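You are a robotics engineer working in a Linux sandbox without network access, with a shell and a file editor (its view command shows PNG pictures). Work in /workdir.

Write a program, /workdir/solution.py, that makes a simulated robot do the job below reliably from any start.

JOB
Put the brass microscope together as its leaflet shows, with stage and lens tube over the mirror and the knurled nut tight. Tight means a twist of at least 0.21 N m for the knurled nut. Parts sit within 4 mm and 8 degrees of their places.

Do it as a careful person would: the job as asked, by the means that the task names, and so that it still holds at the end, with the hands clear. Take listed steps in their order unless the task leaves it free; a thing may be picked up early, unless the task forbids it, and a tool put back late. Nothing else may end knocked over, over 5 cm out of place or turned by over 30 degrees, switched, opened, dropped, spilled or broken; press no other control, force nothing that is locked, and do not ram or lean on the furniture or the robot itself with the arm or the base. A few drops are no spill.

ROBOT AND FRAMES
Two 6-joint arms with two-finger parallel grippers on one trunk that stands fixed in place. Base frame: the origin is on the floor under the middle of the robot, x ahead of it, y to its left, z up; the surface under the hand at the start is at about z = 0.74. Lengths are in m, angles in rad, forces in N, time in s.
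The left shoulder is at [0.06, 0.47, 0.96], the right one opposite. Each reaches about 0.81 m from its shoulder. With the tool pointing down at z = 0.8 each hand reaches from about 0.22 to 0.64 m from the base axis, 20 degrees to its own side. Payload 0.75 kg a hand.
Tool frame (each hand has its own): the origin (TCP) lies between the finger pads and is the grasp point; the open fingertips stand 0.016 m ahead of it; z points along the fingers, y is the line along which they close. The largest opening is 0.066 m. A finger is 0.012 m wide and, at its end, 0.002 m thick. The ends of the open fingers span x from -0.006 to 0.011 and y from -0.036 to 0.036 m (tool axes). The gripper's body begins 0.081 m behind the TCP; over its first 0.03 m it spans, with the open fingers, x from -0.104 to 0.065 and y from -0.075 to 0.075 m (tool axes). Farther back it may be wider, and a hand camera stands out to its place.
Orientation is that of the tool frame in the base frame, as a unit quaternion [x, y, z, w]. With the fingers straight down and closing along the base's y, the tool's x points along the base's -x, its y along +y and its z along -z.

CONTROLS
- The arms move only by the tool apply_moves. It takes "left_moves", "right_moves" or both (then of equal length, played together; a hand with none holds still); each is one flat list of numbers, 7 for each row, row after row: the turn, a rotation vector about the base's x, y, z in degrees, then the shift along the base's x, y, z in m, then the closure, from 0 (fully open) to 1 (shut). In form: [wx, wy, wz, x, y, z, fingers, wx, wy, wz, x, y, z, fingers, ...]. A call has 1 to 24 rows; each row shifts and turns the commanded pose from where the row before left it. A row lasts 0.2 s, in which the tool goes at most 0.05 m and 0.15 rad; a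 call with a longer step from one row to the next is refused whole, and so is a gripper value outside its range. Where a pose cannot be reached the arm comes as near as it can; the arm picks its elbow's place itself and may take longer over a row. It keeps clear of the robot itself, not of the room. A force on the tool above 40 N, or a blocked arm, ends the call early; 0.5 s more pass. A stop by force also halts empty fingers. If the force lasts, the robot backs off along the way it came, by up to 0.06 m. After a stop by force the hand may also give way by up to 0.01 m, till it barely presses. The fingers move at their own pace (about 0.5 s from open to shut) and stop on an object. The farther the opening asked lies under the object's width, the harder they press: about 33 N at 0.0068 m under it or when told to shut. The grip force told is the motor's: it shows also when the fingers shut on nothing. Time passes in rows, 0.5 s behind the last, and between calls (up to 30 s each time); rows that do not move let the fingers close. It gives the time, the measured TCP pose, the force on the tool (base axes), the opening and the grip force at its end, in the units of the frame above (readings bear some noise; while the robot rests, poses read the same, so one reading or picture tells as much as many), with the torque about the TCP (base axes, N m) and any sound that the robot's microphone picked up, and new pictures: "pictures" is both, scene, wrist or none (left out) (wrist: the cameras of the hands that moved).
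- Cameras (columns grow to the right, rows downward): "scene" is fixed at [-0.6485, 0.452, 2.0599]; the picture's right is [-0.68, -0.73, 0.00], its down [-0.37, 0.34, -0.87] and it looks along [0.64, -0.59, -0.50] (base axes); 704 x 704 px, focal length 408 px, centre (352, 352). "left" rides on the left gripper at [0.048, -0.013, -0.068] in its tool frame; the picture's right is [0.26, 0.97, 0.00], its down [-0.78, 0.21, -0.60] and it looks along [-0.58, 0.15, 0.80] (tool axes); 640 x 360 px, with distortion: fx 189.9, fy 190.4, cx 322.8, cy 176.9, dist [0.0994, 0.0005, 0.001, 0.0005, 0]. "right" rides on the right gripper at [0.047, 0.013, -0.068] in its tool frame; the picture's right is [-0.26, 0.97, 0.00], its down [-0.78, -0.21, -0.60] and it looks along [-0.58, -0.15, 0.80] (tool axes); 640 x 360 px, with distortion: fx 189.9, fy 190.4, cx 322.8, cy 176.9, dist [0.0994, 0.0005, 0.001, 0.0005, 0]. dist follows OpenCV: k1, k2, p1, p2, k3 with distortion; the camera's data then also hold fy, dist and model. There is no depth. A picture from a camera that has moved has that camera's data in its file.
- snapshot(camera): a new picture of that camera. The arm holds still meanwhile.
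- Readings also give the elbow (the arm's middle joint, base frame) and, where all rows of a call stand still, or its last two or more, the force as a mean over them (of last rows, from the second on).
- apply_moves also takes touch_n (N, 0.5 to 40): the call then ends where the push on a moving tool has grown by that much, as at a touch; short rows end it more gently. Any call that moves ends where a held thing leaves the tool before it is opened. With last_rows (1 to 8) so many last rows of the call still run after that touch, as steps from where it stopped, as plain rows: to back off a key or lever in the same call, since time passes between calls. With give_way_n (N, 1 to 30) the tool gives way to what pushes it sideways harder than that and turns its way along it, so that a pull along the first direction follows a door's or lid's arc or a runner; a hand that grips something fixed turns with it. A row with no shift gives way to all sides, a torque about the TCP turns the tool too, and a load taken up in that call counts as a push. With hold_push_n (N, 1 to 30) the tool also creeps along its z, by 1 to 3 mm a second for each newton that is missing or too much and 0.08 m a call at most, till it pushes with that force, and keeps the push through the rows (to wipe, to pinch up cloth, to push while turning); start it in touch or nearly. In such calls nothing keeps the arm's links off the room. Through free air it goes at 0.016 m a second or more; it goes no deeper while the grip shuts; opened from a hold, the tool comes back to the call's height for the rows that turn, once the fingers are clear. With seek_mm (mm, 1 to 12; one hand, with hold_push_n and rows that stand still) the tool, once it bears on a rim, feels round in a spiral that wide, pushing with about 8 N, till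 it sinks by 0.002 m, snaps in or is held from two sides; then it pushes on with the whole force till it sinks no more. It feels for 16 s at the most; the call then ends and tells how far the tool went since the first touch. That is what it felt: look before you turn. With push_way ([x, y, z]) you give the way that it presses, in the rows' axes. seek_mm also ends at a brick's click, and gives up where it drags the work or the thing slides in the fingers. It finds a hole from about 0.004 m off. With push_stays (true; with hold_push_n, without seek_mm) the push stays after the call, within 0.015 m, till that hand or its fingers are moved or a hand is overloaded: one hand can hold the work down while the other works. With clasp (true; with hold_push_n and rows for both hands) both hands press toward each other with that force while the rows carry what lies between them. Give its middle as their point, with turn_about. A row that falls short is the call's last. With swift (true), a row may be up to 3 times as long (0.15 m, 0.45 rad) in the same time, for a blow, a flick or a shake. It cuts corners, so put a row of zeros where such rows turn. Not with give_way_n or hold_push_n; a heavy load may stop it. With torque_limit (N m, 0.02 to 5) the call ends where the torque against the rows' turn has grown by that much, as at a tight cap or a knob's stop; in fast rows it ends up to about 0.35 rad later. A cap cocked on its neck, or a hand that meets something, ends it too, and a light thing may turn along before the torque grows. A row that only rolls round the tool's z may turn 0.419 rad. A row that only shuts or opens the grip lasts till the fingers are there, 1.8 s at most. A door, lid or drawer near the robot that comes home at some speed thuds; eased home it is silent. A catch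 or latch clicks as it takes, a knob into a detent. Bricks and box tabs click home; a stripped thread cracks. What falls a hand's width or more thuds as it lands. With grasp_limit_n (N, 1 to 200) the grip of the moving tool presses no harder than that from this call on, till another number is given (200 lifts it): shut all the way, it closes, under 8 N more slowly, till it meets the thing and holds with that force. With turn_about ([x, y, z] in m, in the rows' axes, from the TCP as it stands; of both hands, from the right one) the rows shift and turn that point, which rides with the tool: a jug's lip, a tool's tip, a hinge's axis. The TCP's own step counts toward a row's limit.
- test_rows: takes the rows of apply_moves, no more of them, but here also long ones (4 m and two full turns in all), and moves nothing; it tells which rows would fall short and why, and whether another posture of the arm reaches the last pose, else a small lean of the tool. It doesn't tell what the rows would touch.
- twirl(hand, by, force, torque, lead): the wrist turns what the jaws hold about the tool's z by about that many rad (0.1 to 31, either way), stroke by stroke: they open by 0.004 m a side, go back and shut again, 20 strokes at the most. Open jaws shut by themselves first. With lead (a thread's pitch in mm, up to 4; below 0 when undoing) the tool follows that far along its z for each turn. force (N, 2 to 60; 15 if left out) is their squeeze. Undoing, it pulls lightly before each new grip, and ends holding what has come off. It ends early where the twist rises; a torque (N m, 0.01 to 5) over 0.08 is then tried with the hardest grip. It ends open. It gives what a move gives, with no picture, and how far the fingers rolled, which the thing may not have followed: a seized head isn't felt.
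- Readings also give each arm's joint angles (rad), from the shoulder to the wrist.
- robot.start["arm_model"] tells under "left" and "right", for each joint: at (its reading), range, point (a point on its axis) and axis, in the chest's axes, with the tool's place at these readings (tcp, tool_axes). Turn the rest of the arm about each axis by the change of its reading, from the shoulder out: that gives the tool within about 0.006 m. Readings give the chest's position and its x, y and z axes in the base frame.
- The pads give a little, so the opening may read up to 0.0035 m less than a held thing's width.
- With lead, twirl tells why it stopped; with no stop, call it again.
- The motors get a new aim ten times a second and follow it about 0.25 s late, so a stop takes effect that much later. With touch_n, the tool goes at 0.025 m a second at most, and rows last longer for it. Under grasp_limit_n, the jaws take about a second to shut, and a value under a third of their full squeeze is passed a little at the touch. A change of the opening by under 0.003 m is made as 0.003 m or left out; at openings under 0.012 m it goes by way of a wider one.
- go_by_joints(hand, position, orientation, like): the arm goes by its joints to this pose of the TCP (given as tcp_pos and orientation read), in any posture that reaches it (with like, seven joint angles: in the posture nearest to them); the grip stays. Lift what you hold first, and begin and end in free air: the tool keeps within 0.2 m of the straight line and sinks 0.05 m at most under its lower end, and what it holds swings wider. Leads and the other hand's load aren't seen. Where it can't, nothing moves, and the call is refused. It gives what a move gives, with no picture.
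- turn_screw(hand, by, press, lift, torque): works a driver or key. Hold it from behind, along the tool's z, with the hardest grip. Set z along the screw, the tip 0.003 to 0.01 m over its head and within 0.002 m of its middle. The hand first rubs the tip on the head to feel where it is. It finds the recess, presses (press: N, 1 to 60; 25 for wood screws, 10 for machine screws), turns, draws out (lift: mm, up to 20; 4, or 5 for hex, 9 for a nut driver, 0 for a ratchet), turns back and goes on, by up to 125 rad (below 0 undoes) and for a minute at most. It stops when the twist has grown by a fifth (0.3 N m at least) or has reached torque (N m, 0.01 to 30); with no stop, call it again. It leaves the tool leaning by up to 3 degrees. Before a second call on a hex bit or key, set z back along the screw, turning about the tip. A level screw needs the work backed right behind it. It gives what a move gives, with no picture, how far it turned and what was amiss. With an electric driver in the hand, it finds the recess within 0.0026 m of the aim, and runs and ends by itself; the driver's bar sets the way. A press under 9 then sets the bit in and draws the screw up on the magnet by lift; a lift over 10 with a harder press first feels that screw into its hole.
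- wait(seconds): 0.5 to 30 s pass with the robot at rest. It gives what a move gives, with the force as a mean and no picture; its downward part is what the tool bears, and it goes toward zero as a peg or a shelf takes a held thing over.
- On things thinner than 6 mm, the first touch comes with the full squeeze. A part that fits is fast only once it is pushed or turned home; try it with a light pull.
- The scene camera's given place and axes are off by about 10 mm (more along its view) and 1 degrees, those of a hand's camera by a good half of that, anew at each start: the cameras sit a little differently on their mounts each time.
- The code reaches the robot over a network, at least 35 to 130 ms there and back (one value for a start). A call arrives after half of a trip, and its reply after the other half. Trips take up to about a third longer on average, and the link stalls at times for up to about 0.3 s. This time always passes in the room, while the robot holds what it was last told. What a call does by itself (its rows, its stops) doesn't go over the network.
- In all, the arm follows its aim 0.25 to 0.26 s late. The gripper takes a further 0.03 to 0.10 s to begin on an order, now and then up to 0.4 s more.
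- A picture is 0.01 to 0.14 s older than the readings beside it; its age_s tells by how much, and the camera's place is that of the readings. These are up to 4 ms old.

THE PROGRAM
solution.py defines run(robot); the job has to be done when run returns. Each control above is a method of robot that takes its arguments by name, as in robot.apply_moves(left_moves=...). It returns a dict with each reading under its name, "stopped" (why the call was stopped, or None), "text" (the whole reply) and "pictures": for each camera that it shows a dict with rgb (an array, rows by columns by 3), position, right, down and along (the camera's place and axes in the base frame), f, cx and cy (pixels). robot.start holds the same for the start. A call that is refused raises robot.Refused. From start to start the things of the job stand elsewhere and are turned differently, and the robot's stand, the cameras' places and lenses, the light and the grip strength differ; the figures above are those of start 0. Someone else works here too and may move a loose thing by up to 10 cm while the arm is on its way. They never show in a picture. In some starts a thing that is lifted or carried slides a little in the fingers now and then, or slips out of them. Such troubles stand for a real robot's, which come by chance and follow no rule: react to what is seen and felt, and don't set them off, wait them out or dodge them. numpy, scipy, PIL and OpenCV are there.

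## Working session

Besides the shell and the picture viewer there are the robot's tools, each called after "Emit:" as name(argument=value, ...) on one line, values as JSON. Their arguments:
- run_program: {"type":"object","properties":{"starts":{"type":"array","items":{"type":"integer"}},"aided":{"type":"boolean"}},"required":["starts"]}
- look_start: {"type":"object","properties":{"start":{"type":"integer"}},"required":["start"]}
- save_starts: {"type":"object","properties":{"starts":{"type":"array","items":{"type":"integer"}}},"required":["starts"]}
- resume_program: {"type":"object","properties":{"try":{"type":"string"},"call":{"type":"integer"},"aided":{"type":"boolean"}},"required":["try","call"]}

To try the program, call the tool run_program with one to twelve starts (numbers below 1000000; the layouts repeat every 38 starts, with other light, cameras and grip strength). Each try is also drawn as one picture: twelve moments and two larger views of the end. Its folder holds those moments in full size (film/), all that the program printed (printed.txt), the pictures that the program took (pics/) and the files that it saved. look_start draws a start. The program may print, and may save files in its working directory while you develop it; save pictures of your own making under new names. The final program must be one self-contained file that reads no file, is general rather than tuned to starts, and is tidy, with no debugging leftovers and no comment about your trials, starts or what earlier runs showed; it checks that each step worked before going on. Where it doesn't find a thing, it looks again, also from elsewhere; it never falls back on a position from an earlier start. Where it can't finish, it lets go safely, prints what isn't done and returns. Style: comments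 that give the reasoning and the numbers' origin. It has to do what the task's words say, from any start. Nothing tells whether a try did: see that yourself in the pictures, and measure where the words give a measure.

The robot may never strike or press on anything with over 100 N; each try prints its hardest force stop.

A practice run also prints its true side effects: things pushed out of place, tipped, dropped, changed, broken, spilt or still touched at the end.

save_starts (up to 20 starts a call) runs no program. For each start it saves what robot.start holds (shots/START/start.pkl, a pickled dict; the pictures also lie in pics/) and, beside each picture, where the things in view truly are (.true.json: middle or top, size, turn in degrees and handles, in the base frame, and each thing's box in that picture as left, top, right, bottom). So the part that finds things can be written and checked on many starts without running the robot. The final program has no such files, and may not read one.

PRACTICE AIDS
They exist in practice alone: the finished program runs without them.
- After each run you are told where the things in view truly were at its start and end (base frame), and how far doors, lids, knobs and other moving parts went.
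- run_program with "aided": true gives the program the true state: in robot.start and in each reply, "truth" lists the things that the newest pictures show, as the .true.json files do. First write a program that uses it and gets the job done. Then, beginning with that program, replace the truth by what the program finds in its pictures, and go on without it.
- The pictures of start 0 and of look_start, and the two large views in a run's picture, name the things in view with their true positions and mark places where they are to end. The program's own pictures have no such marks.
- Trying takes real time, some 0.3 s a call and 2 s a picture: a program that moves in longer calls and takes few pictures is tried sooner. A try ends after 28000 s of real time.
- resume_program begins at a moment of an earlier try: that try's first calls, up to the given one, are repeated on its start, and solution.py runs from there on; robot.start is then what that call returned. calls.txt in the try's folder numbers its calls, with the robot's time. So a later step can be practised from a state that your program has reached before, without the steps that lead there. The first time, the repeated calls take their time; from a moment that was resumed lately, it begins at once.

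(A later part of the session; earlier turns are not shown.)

```bash
cd /workdir; cat dev/kin.py dev/lib1.py dev/env.py dev/models.py
```

```text
import numpy as np
from scipy.spatial.transform import Rotation as Rot
def rx(a): c,s=np.cos(a),np.sin(a); return np.array([[1,0,0],[0,c,-s],[0,s,c]])
def ry(a): c,s=np.cos(a),np.sin(a); return np.array([[c,0,s],[0,1,0],[-s,0,c]])
def rz(a): c,s=np.cos(a),np.sin(a); return np.array([[c,-s,0],[s,c,0],[0,0,1]])
SIDE={'left':-1,'right':1}
UP,FORE,HAND=np.array([0.06,0,0.3]),0.3,0.19975
def shoulder(h): return np.array([0.06,-0.47*SIDE[h],0.96])
def fk(h,q):
    s=SIDE[h]
    A=rz(s*q[0])@ry(q[1]); B=A@ry(q[2]-np.pi/2)
    w=shoulder(h)+A@UP+B[:,0]*FORE
    R=B@rx(s*q[3])@ry(q[4])@rx(s*q[5])@ry(np.pi/2)
    return w+HAND*R[:,2],R
LIM=np.array([[-3.054,3.054],[-1.815,1.2217],[0.035,3.1067],[-3.054,3.054],[-1.8326,2.199],[-3.054,3.054]])
def ik(h,p,R):
    s=SIDE[h]; w=p-HAND*R[:,2]-shoulder(h)
    az=np.arctan2(w[1],w[0]); r=np.hypot(w[0],w[1]); d=np.linalg.norm(w); L=np.linalg.norm(UP); off=np.arctan2(UP[0],UP[2])
    c=(d*d-L*L-FORE*FORE)/(2*L*FORE)
    if abs(c)>1: return None
    bend=np.arccos(c)
    q1=np.arctan2(r,w[2])-np.arctan2(FORE*np.sin(bend),L+FORE*np.cos(bend))-off
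    q2=bend+off
    M=(rz(az)@ry(q1+q2-np.pi/2)).T@R@ry(-np.pi/2)
    q4=np.arccos(np.clip(M[0,0],-1,1)); q3=np.arctan2(M[1,0],-M[2,0]); q5=np.arctan2(M[0,1],M[0,2])
    return np.array([s*az,q1,q2,s*q3,q4,s*q5])
def q6(r,h): return np.delete(np.array(r[h+'_joint angles']),2)
import pickle, time
def ori(tilt=0,yaw=0,roll=0):
    return rz(np.radians(yaw))@ry(np.radians(180-tilt))@rz(np.radians(-roll))
def rv(R): return Rot.from_matrix(R).as_rotvec()
def ex(w): return Rot.from_rotvec(w).as_matrix()
def okq(q): return q is not None and np.all(q>LIM[:,0]+0.05) and np.all(q<LIM[:,1]-0.05) and q[4]>0.3 and q[2]>0.45
def truth(r): return {t['name']:t for t in r['truth']}
class Dev:
    def __init__(s,robot):
        s.robot=robot; s.r=dict(robot.start); s.log=[]; s.g={'left':0.,'right':0.}; s.tag=''
        s.cmd={h:s.pose(h) for h in ('left','right')}
        s.keep('start',{},robot.start); s.T=truth(robot.start) if 'truth' in robot.start else {}
    def keep(s,name,kw,r):
        r=dict(r); r['cmd']=dict(s.cmd); s.r.update(r); s.log.append((name,kw,r,s.tag))
        if 'truth' in r and hasattr(s,'T'): s.T.update(truth(r))
    def call(s,name,**kw):
        r=getattr(s.robot,name)(**kw); s.keep(name,kw,r); return r
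    def save(s): pickle.dump(s.log,open('log.pkl','wb'))
    def snap(s,c,tag=None):
        if tag: s.tag=tag
        return s.call('snapshot',camera=c)
    def pose(s,h): return np.array(s.r[h+'_tcp_pos']), Rot.from_quat(s.r[h+'_orientation']).as_matrix()
    def follow(s,h,poses,g=None,pic='none',still=0,say=True,**kw):
        if g is not None: s.g[h]=g
        rows=[]; p0,R0=s.cmd[h]
        for p,R in poses:
            rows.append([float(x) for x in [*np.degrees(rv(R@R0.T)),*(p-p0),s.g[h]]]); p0,R0=p,R
        rows+=[[0]*6+[s.g[h]]]*still
        s.cmd[h]=(p0,R0)
        while rows:
            part,rows=rows[:24],rows[24:]
            r=s.call('apply_moves',**{h+'_moves':sum(part,[])},pictures=pic if not rows else 'none',**kw)
            short=[k+': '+str(r[k]) for k in r if 'reach' in k]
            if r['stopped'] or short:
                s.cmd[h]=s.pose(h); print('STOP',r['stopped'],short); break
        p1,R1=s.pose(h)
        if say: print(h[0],s.tag,np.round(p0,3),'err',np.round((p1-p0)*1000,1),np.round(np.degrees(rv(R1@R0.T)),1),'F',r[h+'_ft_force'],'gap',r[h+'_finger_gap'],r[h+'_gripper_force'])
        return r
    def line(s,h,p,R=None,step=0.04,**kw):
        p0,R0=s.cmd[h]; p=np.array(p,float); R=R0 if R is None else R
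        w=rv(R@R0.T); n=int(max(1,np.ceil(np.linalg.norm(p-p0)/step),np.ceil(np.linalg.norm(w)/0.13)))
        return s.follow(h,[(p0+(p-p0)*k/n,ex(w*k/n)@R0) for k in range(1,n+1)],**kw)
    def joint(s,h,p,R,**kw):
        q0=ik(h,*s.cmd[h]); q1=ik(h,np.array(p,float),R)
        P=[fk(h,q0+(q1-q0)*t) for t in np.linspace(0,1,200)]
        out=[]; last=P[0]
        for a,b in zip(P[1:],P[2:]+[None]):
            if b is None or np.linalg.norm(b[0]-last[0])>0.042 or np.linalg.norm(rv(b[1]@last[1].T))>0.14: out.append(a); last=a
        return s.follow(h,out,**kw)
    def over(s,h,p,R,zs=0.95,**kw):
        p=np.array(p,float); up=np.array([p[0],p[1],max(p[2],zs)])
        if not all(okq(ik(h,p+(up-p)*t,R)) for t in np.linspace(0,1,6)): print('skip',s.tag); return None
        p0=s.cmd[h][0]
        if p0[2]<zs-0.005: s.line(h,[p0[0],p0[1],zs],say=False)
        s.joint(h,up,R,say=False)
        return s.line(h,p,R,**kw)
    def settle(s,h,p,n=2):
        for k in range(n):
            e=np.array(p)-s.pose(h)[0]
            if np.linalg.norm(e)<0.0015: break
            s.line(h,s.cmd[h][0]+e,still=1)
    def grip(s,h,g,**kw): return s.follow(h,[s.cmd[h]],g=g,**kw)
import glob,pickle,json,sys,time,copy
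for _f in ('src/a_math.py','src/b_solid.py','src/c_view.py','dev/models.py','dev/dims.py'): exec(compile(open('/workdir/'+_f).read(),_f,'exec'))
np.set_printoptions(precision=2,suppress=True,linewidth=200)
def load(run): return pickle.load(open(glob.glob(f'/workdir/runs/{run}*/log.pkl')[0],'rb'))
def shot(s): return pickle.load(open(f'/workdir/shots/{s}/start.pkl','rb'))

def tcp_pose(r,h): return pose(Rotation.from_quat(r[h+'_orientation']).as_matrix(),r[h+'_tcp_pos'])
def states(L):
    r={}
    for i,e in enumerate(L):
        r=dict(r); r.update(e[2]); r['pictures']=e[2].get('pictures',{})
        T=dict(r.get('T',{})); T.update({t['name']:t for t in e[2].get('truth',[])}); r['T']=T; r['i']=i; r['tag']=e[3] if len(e)>3 else ''
        yield r

def mcov(h,a=0.6,b=4):
    C=carry_change(MOUNT[h]); return C@spread(a*DEG,b*MM)@C.T
def hide(view,mount,gap):
    view.hidden=cv2.dilate(view.cover(fingers(P0['finger'],gap,(0,1)),inv(mount)),np.ones((7,7),np.uint8))
def campics(L):
    for r in states(L):
        for h,p in r['pictures'].items():
            if h!='scene': yield r,h,p
def mount_of(L,h):
    ims=[p for r,c,p in campics(L) if c==h and r[h+'_finger_gap']>0.0652]
    v=View(dict(ims[0],rgb=np.percentile(np.array([p['rgb'] for p in ims]),75,axis=0).astype(np.uint8)))
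    g=inv(MOUNT[h]); f=Fit(v,fingers(P0['finger'],0.066),g,mcov(h),[(fingers(P0['finger'],0.066,(1,)),g)],behind=ANY,creases=False)
    return inv(f.place),f.score
def obcov(tcp,obj,a=2.5,b=6,own=1.0):
    """covariance in the thing's frame for an error of the tool pose (about the wrist)"""
    C=carry_change(inv(obj)@tcp@shift(z=-0.1)); return C@spread(a*DEG,b*MM)@C.T+spread(0.5*DEG,own*MM)
# parametrised models for measuring
P0=dict(
 finger=dict(xf=9.8,xb=0,zt=13,t=1.6,kx=19.7,ky=12.6,kin=2.5,bx=-12,bin=2.5,by=12,cx=40,cz=-58,cin=4,cout=26,ex=26,ez=-40),
 foot=dict(fb=4,fc=5,hfil=4,hfb=4,hfc=4,hh=17.5,hw=50,back=-23.3,front=111.7,w=50,h=16,heel=23,pw=28.5,fil=4.5,bx=61.5,bw=9,bh=3.5,sd=18,sh=18.5,si=7.4,fd=36,fh=20,pd=24,cd=35,c0=59,c1=61.5,ps=12.1,p1=133.5,p2=136,td=8,t1=148,t2=148.5),
 stage=dict(hs=25.6,hh=18,hi=12.6,nw=12.5,nh=6,x0=24.5,x1=92.3,w=35,ph=5,hd=15.8,hx=60.3,cy=24.2,cw=2.8,c0=34,c1=76.5,ch=6),
 column=dict(d=24.8,h=34.5,i=17.4),
 arm=dict(hs=25.6,hh=18,hi=12.5,bw=6.8,b0=2.8,b1=15.2,rx=60.3,rd=34,ri=24.3,rh=24.2),
 nut=dict(d=30.4,h=15,i=8.4,h0=4,bd=16),
 tube=dict(d=23.5,i=18.4,h=111,cd=33.4,c0=56,c1=60,n0=14.8,n1=18.5,nd=17,od=13),
 eyepiece=dict(d=26.4,h=32.3,c0=20,bd=18,ld=10.1),
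 mirror=dict(pd=6.5,b0=14,b1=16.5,w=19.3,t=2,s=5.9,sh=39,cz=33.3,dd=33.8,dt=3.1,tilt=39.5,gd=30.7),
 block=dict(l=85,w=30,h=34,x1=56,d1=8,x2=5,d2=19,x3=-48,d3=25),
)
def finger(p):
    g=type('G',(),p)
    tip=[(g.xf,0,g.zt),(g.xb,0,g.zt),(g.xf,g.t,g.zt),(g.xb,g.t,g.zt)]
    knee=[(g.kx,g.kin,-28),(g.kx,g.ky,-28),(g.bx,g.bin,-28),(g.bx,g.by,-28)]
    root=[(g.kx+0.5,g.kin-0.5,-26),(g.kx+0.5,g.ky+0.5,-26),(g.bx-0.5,g.bin-0.5,-26),(g.bx-0.5,g.by+0.5,-26),
          (g.cx,g.cin,g.cz+8),(g.cx,g.cout,g.cz+8),(g.cx,g.cin,-72),(g.cx,g.cout,-72),(-24,g.cin,-72),(-24,g.cout,-72)]
    return np.array(tip+knee,float),np.array(root,float)
def fingers(p,gap,k=(0,)):
    return [Solid(BLACK,(finger(p)[i]+[0,gap*500,0])*[1,s,1]) for s in (1,-1) for i in k]
def rbox(x,y,h,ft,fb,fc):
    st=np.linspace(0,np.pi/2,4); out=[]
    for f,z0,sz in ((ft,h-ft,1),(fb,fb,-1)):
        for b in st:
            ins=f*(1-np.cos(b)); r=fc*np.cos(b)+0.01
            for a in st:
                for sx,xx in ((-1,x[0]),(1,x[1])):
                    for sy,yy in ((-1,y[0]),(1,y[1])):
                        out.append((xx-sx*(ins+r-r*np.cos(a)),yy-sy*(ins+r-r*np.sin(a)),z0+sz*f*np.sin(b)))
    return np.array(out)
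def build(name,p):
    g=type('G',(),p)
    if name=='foot':
        return [Solid(BLACK,rbox((g.back,g.heel),(-g.hw,g.hw),g.hh,g.hfil,g.hfb,g.hfc)),
          Solid(BLACK,rbox((g.heel-10,g.front),(g.pw,g.w),g.h,g.fil,g.fb,g.fc)),
          Solid(BLACK,rbox((g.heel-10,g.front),(-g.w,-g.pw),g.h,g.fil,g.fb,g.fc)),
          Solid(BLACK,box((g.bx-g.bw,g.bx+g.bw),(-g.pw-3,g.pw+3),(0,g.bh))),
          Solid(BRASS,drum(g.sd,g.bh,g.sh,g.bx),drum(g.si,g.bh+1,g.sh,g.bx)),
          Solid(BRASS,drum(g.fd,g.h,g.fh)),Solid(BRASS,drum(g.pd,g.fh,g.c0)),Solid(BRASS,drum(g.cd,g.c0,g.c1)),
          Solid(STEEL,np.vstack([square(g.ps,g.c1,g.p1),square(g.td,g.p1+0.5,g.p2)])),
          Solid(STEEL,lathe((g.td,g.p2),(g.td,g.t1),(g.td-2*(g.t2-g.t1),g.t2)))]
    if name=='stage':
        return [Solid(BLACK,square(g.hs,0,g.hh),square(g.hi,0,g.hh)),
          Solid(BLACK,box((g.hs/2,g.x0),(-g.nw,g.nw),(0,g.nh))),
          Solid(BLACK,box((g.x0,g.x1),(-g.w,g.w),(0,g.ph)),drum(g.hd,0,g.ph,g.hx))]+[
          Solid(STEEL,box((g.c0,g.c1),(s*g.cy-g.cw,s*g.cy+g.cw),(g.ph,g.ch))) for s in (1,-1)]
    if name=='column': return [Solid(BRASS,drum(g.d,0,g.h),drum(g.i,0,g.h))]
    if name=='nut': return [Solid(BRASS,drum(g.d,g.h0,g.h),drum(g.i,g.h0,g.h)),Solid(BRASS,drum(g.bd,0,g.h0),drum(g.i,0,g.h0))]
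    if name=='arm':
        return [Solid(BRASS,square(g.hs,0,g.hh),square(g.hi,0,g.hh)),
          Solid(BRASS,box((g.hs/2,g.rx-g.rd/2+1.5),(-g.bw,g.bw),(g.b0,g.b1))),
          Solid(BRASS,drum(g.rd,0,g.rh,g.rx),drum(g.ri,0,g.rh,g.rx))]
    if name=='tube':
        return [Solid(STEEL,drum(g.od,0,g.n0)),Solid(BRASS,lathe((g.nd,g.n0),(g.d,g.n1),(g.d,g.c0))),
          Solid(BLACK,drum(g.cd,g.c0,g.c1)),Solid(BRASS,drum(g.d,g.c1,g.h),drum(g.i,g.h-30,g.h))]
    if name=='eyepiece':
        return [Solid(STEEL,drum(g.bd,0,g.c0)),Solid(BLACK,drum(g.d,g.c0,g.h)),Solid(STEEL,drum(g.ld,g.h-1,g.h+0.1))]
    if name=='mirror':
        tilt=lambda a:a@rot(y=g.tilt*DEG).T+[0,0,g.cz]
        return [Solid(BRASS,drum(g.pd,0,g.b0)),Solid(BRASS,box((-g.s,g.s),(-g.w,g.w),(g.b0,g.b1)))]+[
          Solid(BRASS,box((-g.s,g.s),(s*g.w,s*(g.w-g.t)),(g.b1,g.sh))) for s in (1,-1)]+[
          Solid(BRASS,tilt(drum(g.dd,-g.dt/2,g.dt/2))),Solid(ANY,tilt(drum(g.gd,0,g.dt/2+0.2)))]
    if name=='block':
        m=[(g.x1+g.x2)/2,(g.x2+g.x3)/2]
        return [Solid(RED,box((-g.l,g.l),(-g.w,g.w),(0,g.h)))]+[Solid(SHADE,drum(d,g.h-1,g.h+0.1,x)) for x,d in((g.x1,g.d1),(g.x2,g.d2),(g.x3,g.d3))]
TN={'foot':'microscope foot','stage':'microscope stage','column':'brass column','arm':'microscope arm','nut':'knurled nut','tube':'lens tube','eyepiece':'black eyepiece','mirror':'swivel mirror','block':'optics block'}
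def true_pose(name,t,P=P0):
    off={'foot':(P['foot']['back']+P['foot']['front'])/2,'stage':39.5,'arm':32}.get(name,0)*MM
    R=rot(z=(t['yaw']-90)*DEG); c=np.array(t['centre']); c[2]=0.74 if name!='mirror' and abs(t['foot_top_z'][0]-0.74)<0.0015 else t['foot_top_z'][0]
    return pose(R,c)@shift(-off)
def cam_pose(p): return pose(Rotation.from_matrix(np.c_[p['right'],p['down'],p['along']]).as_matrix(),p['position'])
MOUNT={h:pose(Rotation.from_matrix([[0.2564*s,-0.7757,-0.5766],[0.9666,0.206*s,0.1527*s],[0,-0.5965,0.8026]]).as_matrix(),[0.0475,-0.0127*s,z]) for h,s,z in (('left',1,-0.0667),('right',-1,-0.0686))}
def draw(view,items,scale=2,crop=None,gamma=0.7,title=''):
    """items: list of (outline or pixels, colour)"""
    im=(255*(view.rgb[...,::-1]/255.)**gamma).astype(np.uint8); o=np.zeros(2)
    if crop is not None:
        x,y,h=[int(a) for a in crop]; im=cv2.copyMakeBorder(im,400,400,400,400,0)[400+y-h:400+y+h,400+x-h:400+x+h]; o=np.array([x-h,y-h])
    im=cv2.resize(im,None,fx=scale,fy=scale,interpolation=cv2.INTER_CUBIC)
    for ol,col in items:
        px=ol.pixels if hasattr(ol,'pixels') else ol
        for k,q in enumerate(px):
            c=col if isinstance(col,tuple) else ((0,255,0) if col[k]>0.5 else (0,0,255))
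            a=np.rint((q-o+0.5)*scale-0.5).astype(int); cv2.rectangle(im,tuple(map(int,a)),tuple(map(int,a+(scale>=3))),c,-1)
    cv2.putText(im,title,(3,14),0,0.5,(255,255,0),1)
    return im
def tile(ims,cols,out):
    h=max(i.shape[0] for i in ims); w=max(i.shape[1] for i in ims); rows=(len(ims)+cols-1)//cols
    M=np.zeros((rows*h,cols*w,3),np.uint8)
    for k,i in enumerate(ims): M[k//cols*h:k//cols*h+i.shape[0],k%cols*w:k%cols*w+i.shape[1]]=i
    cv2.imwrite(out,M)
```

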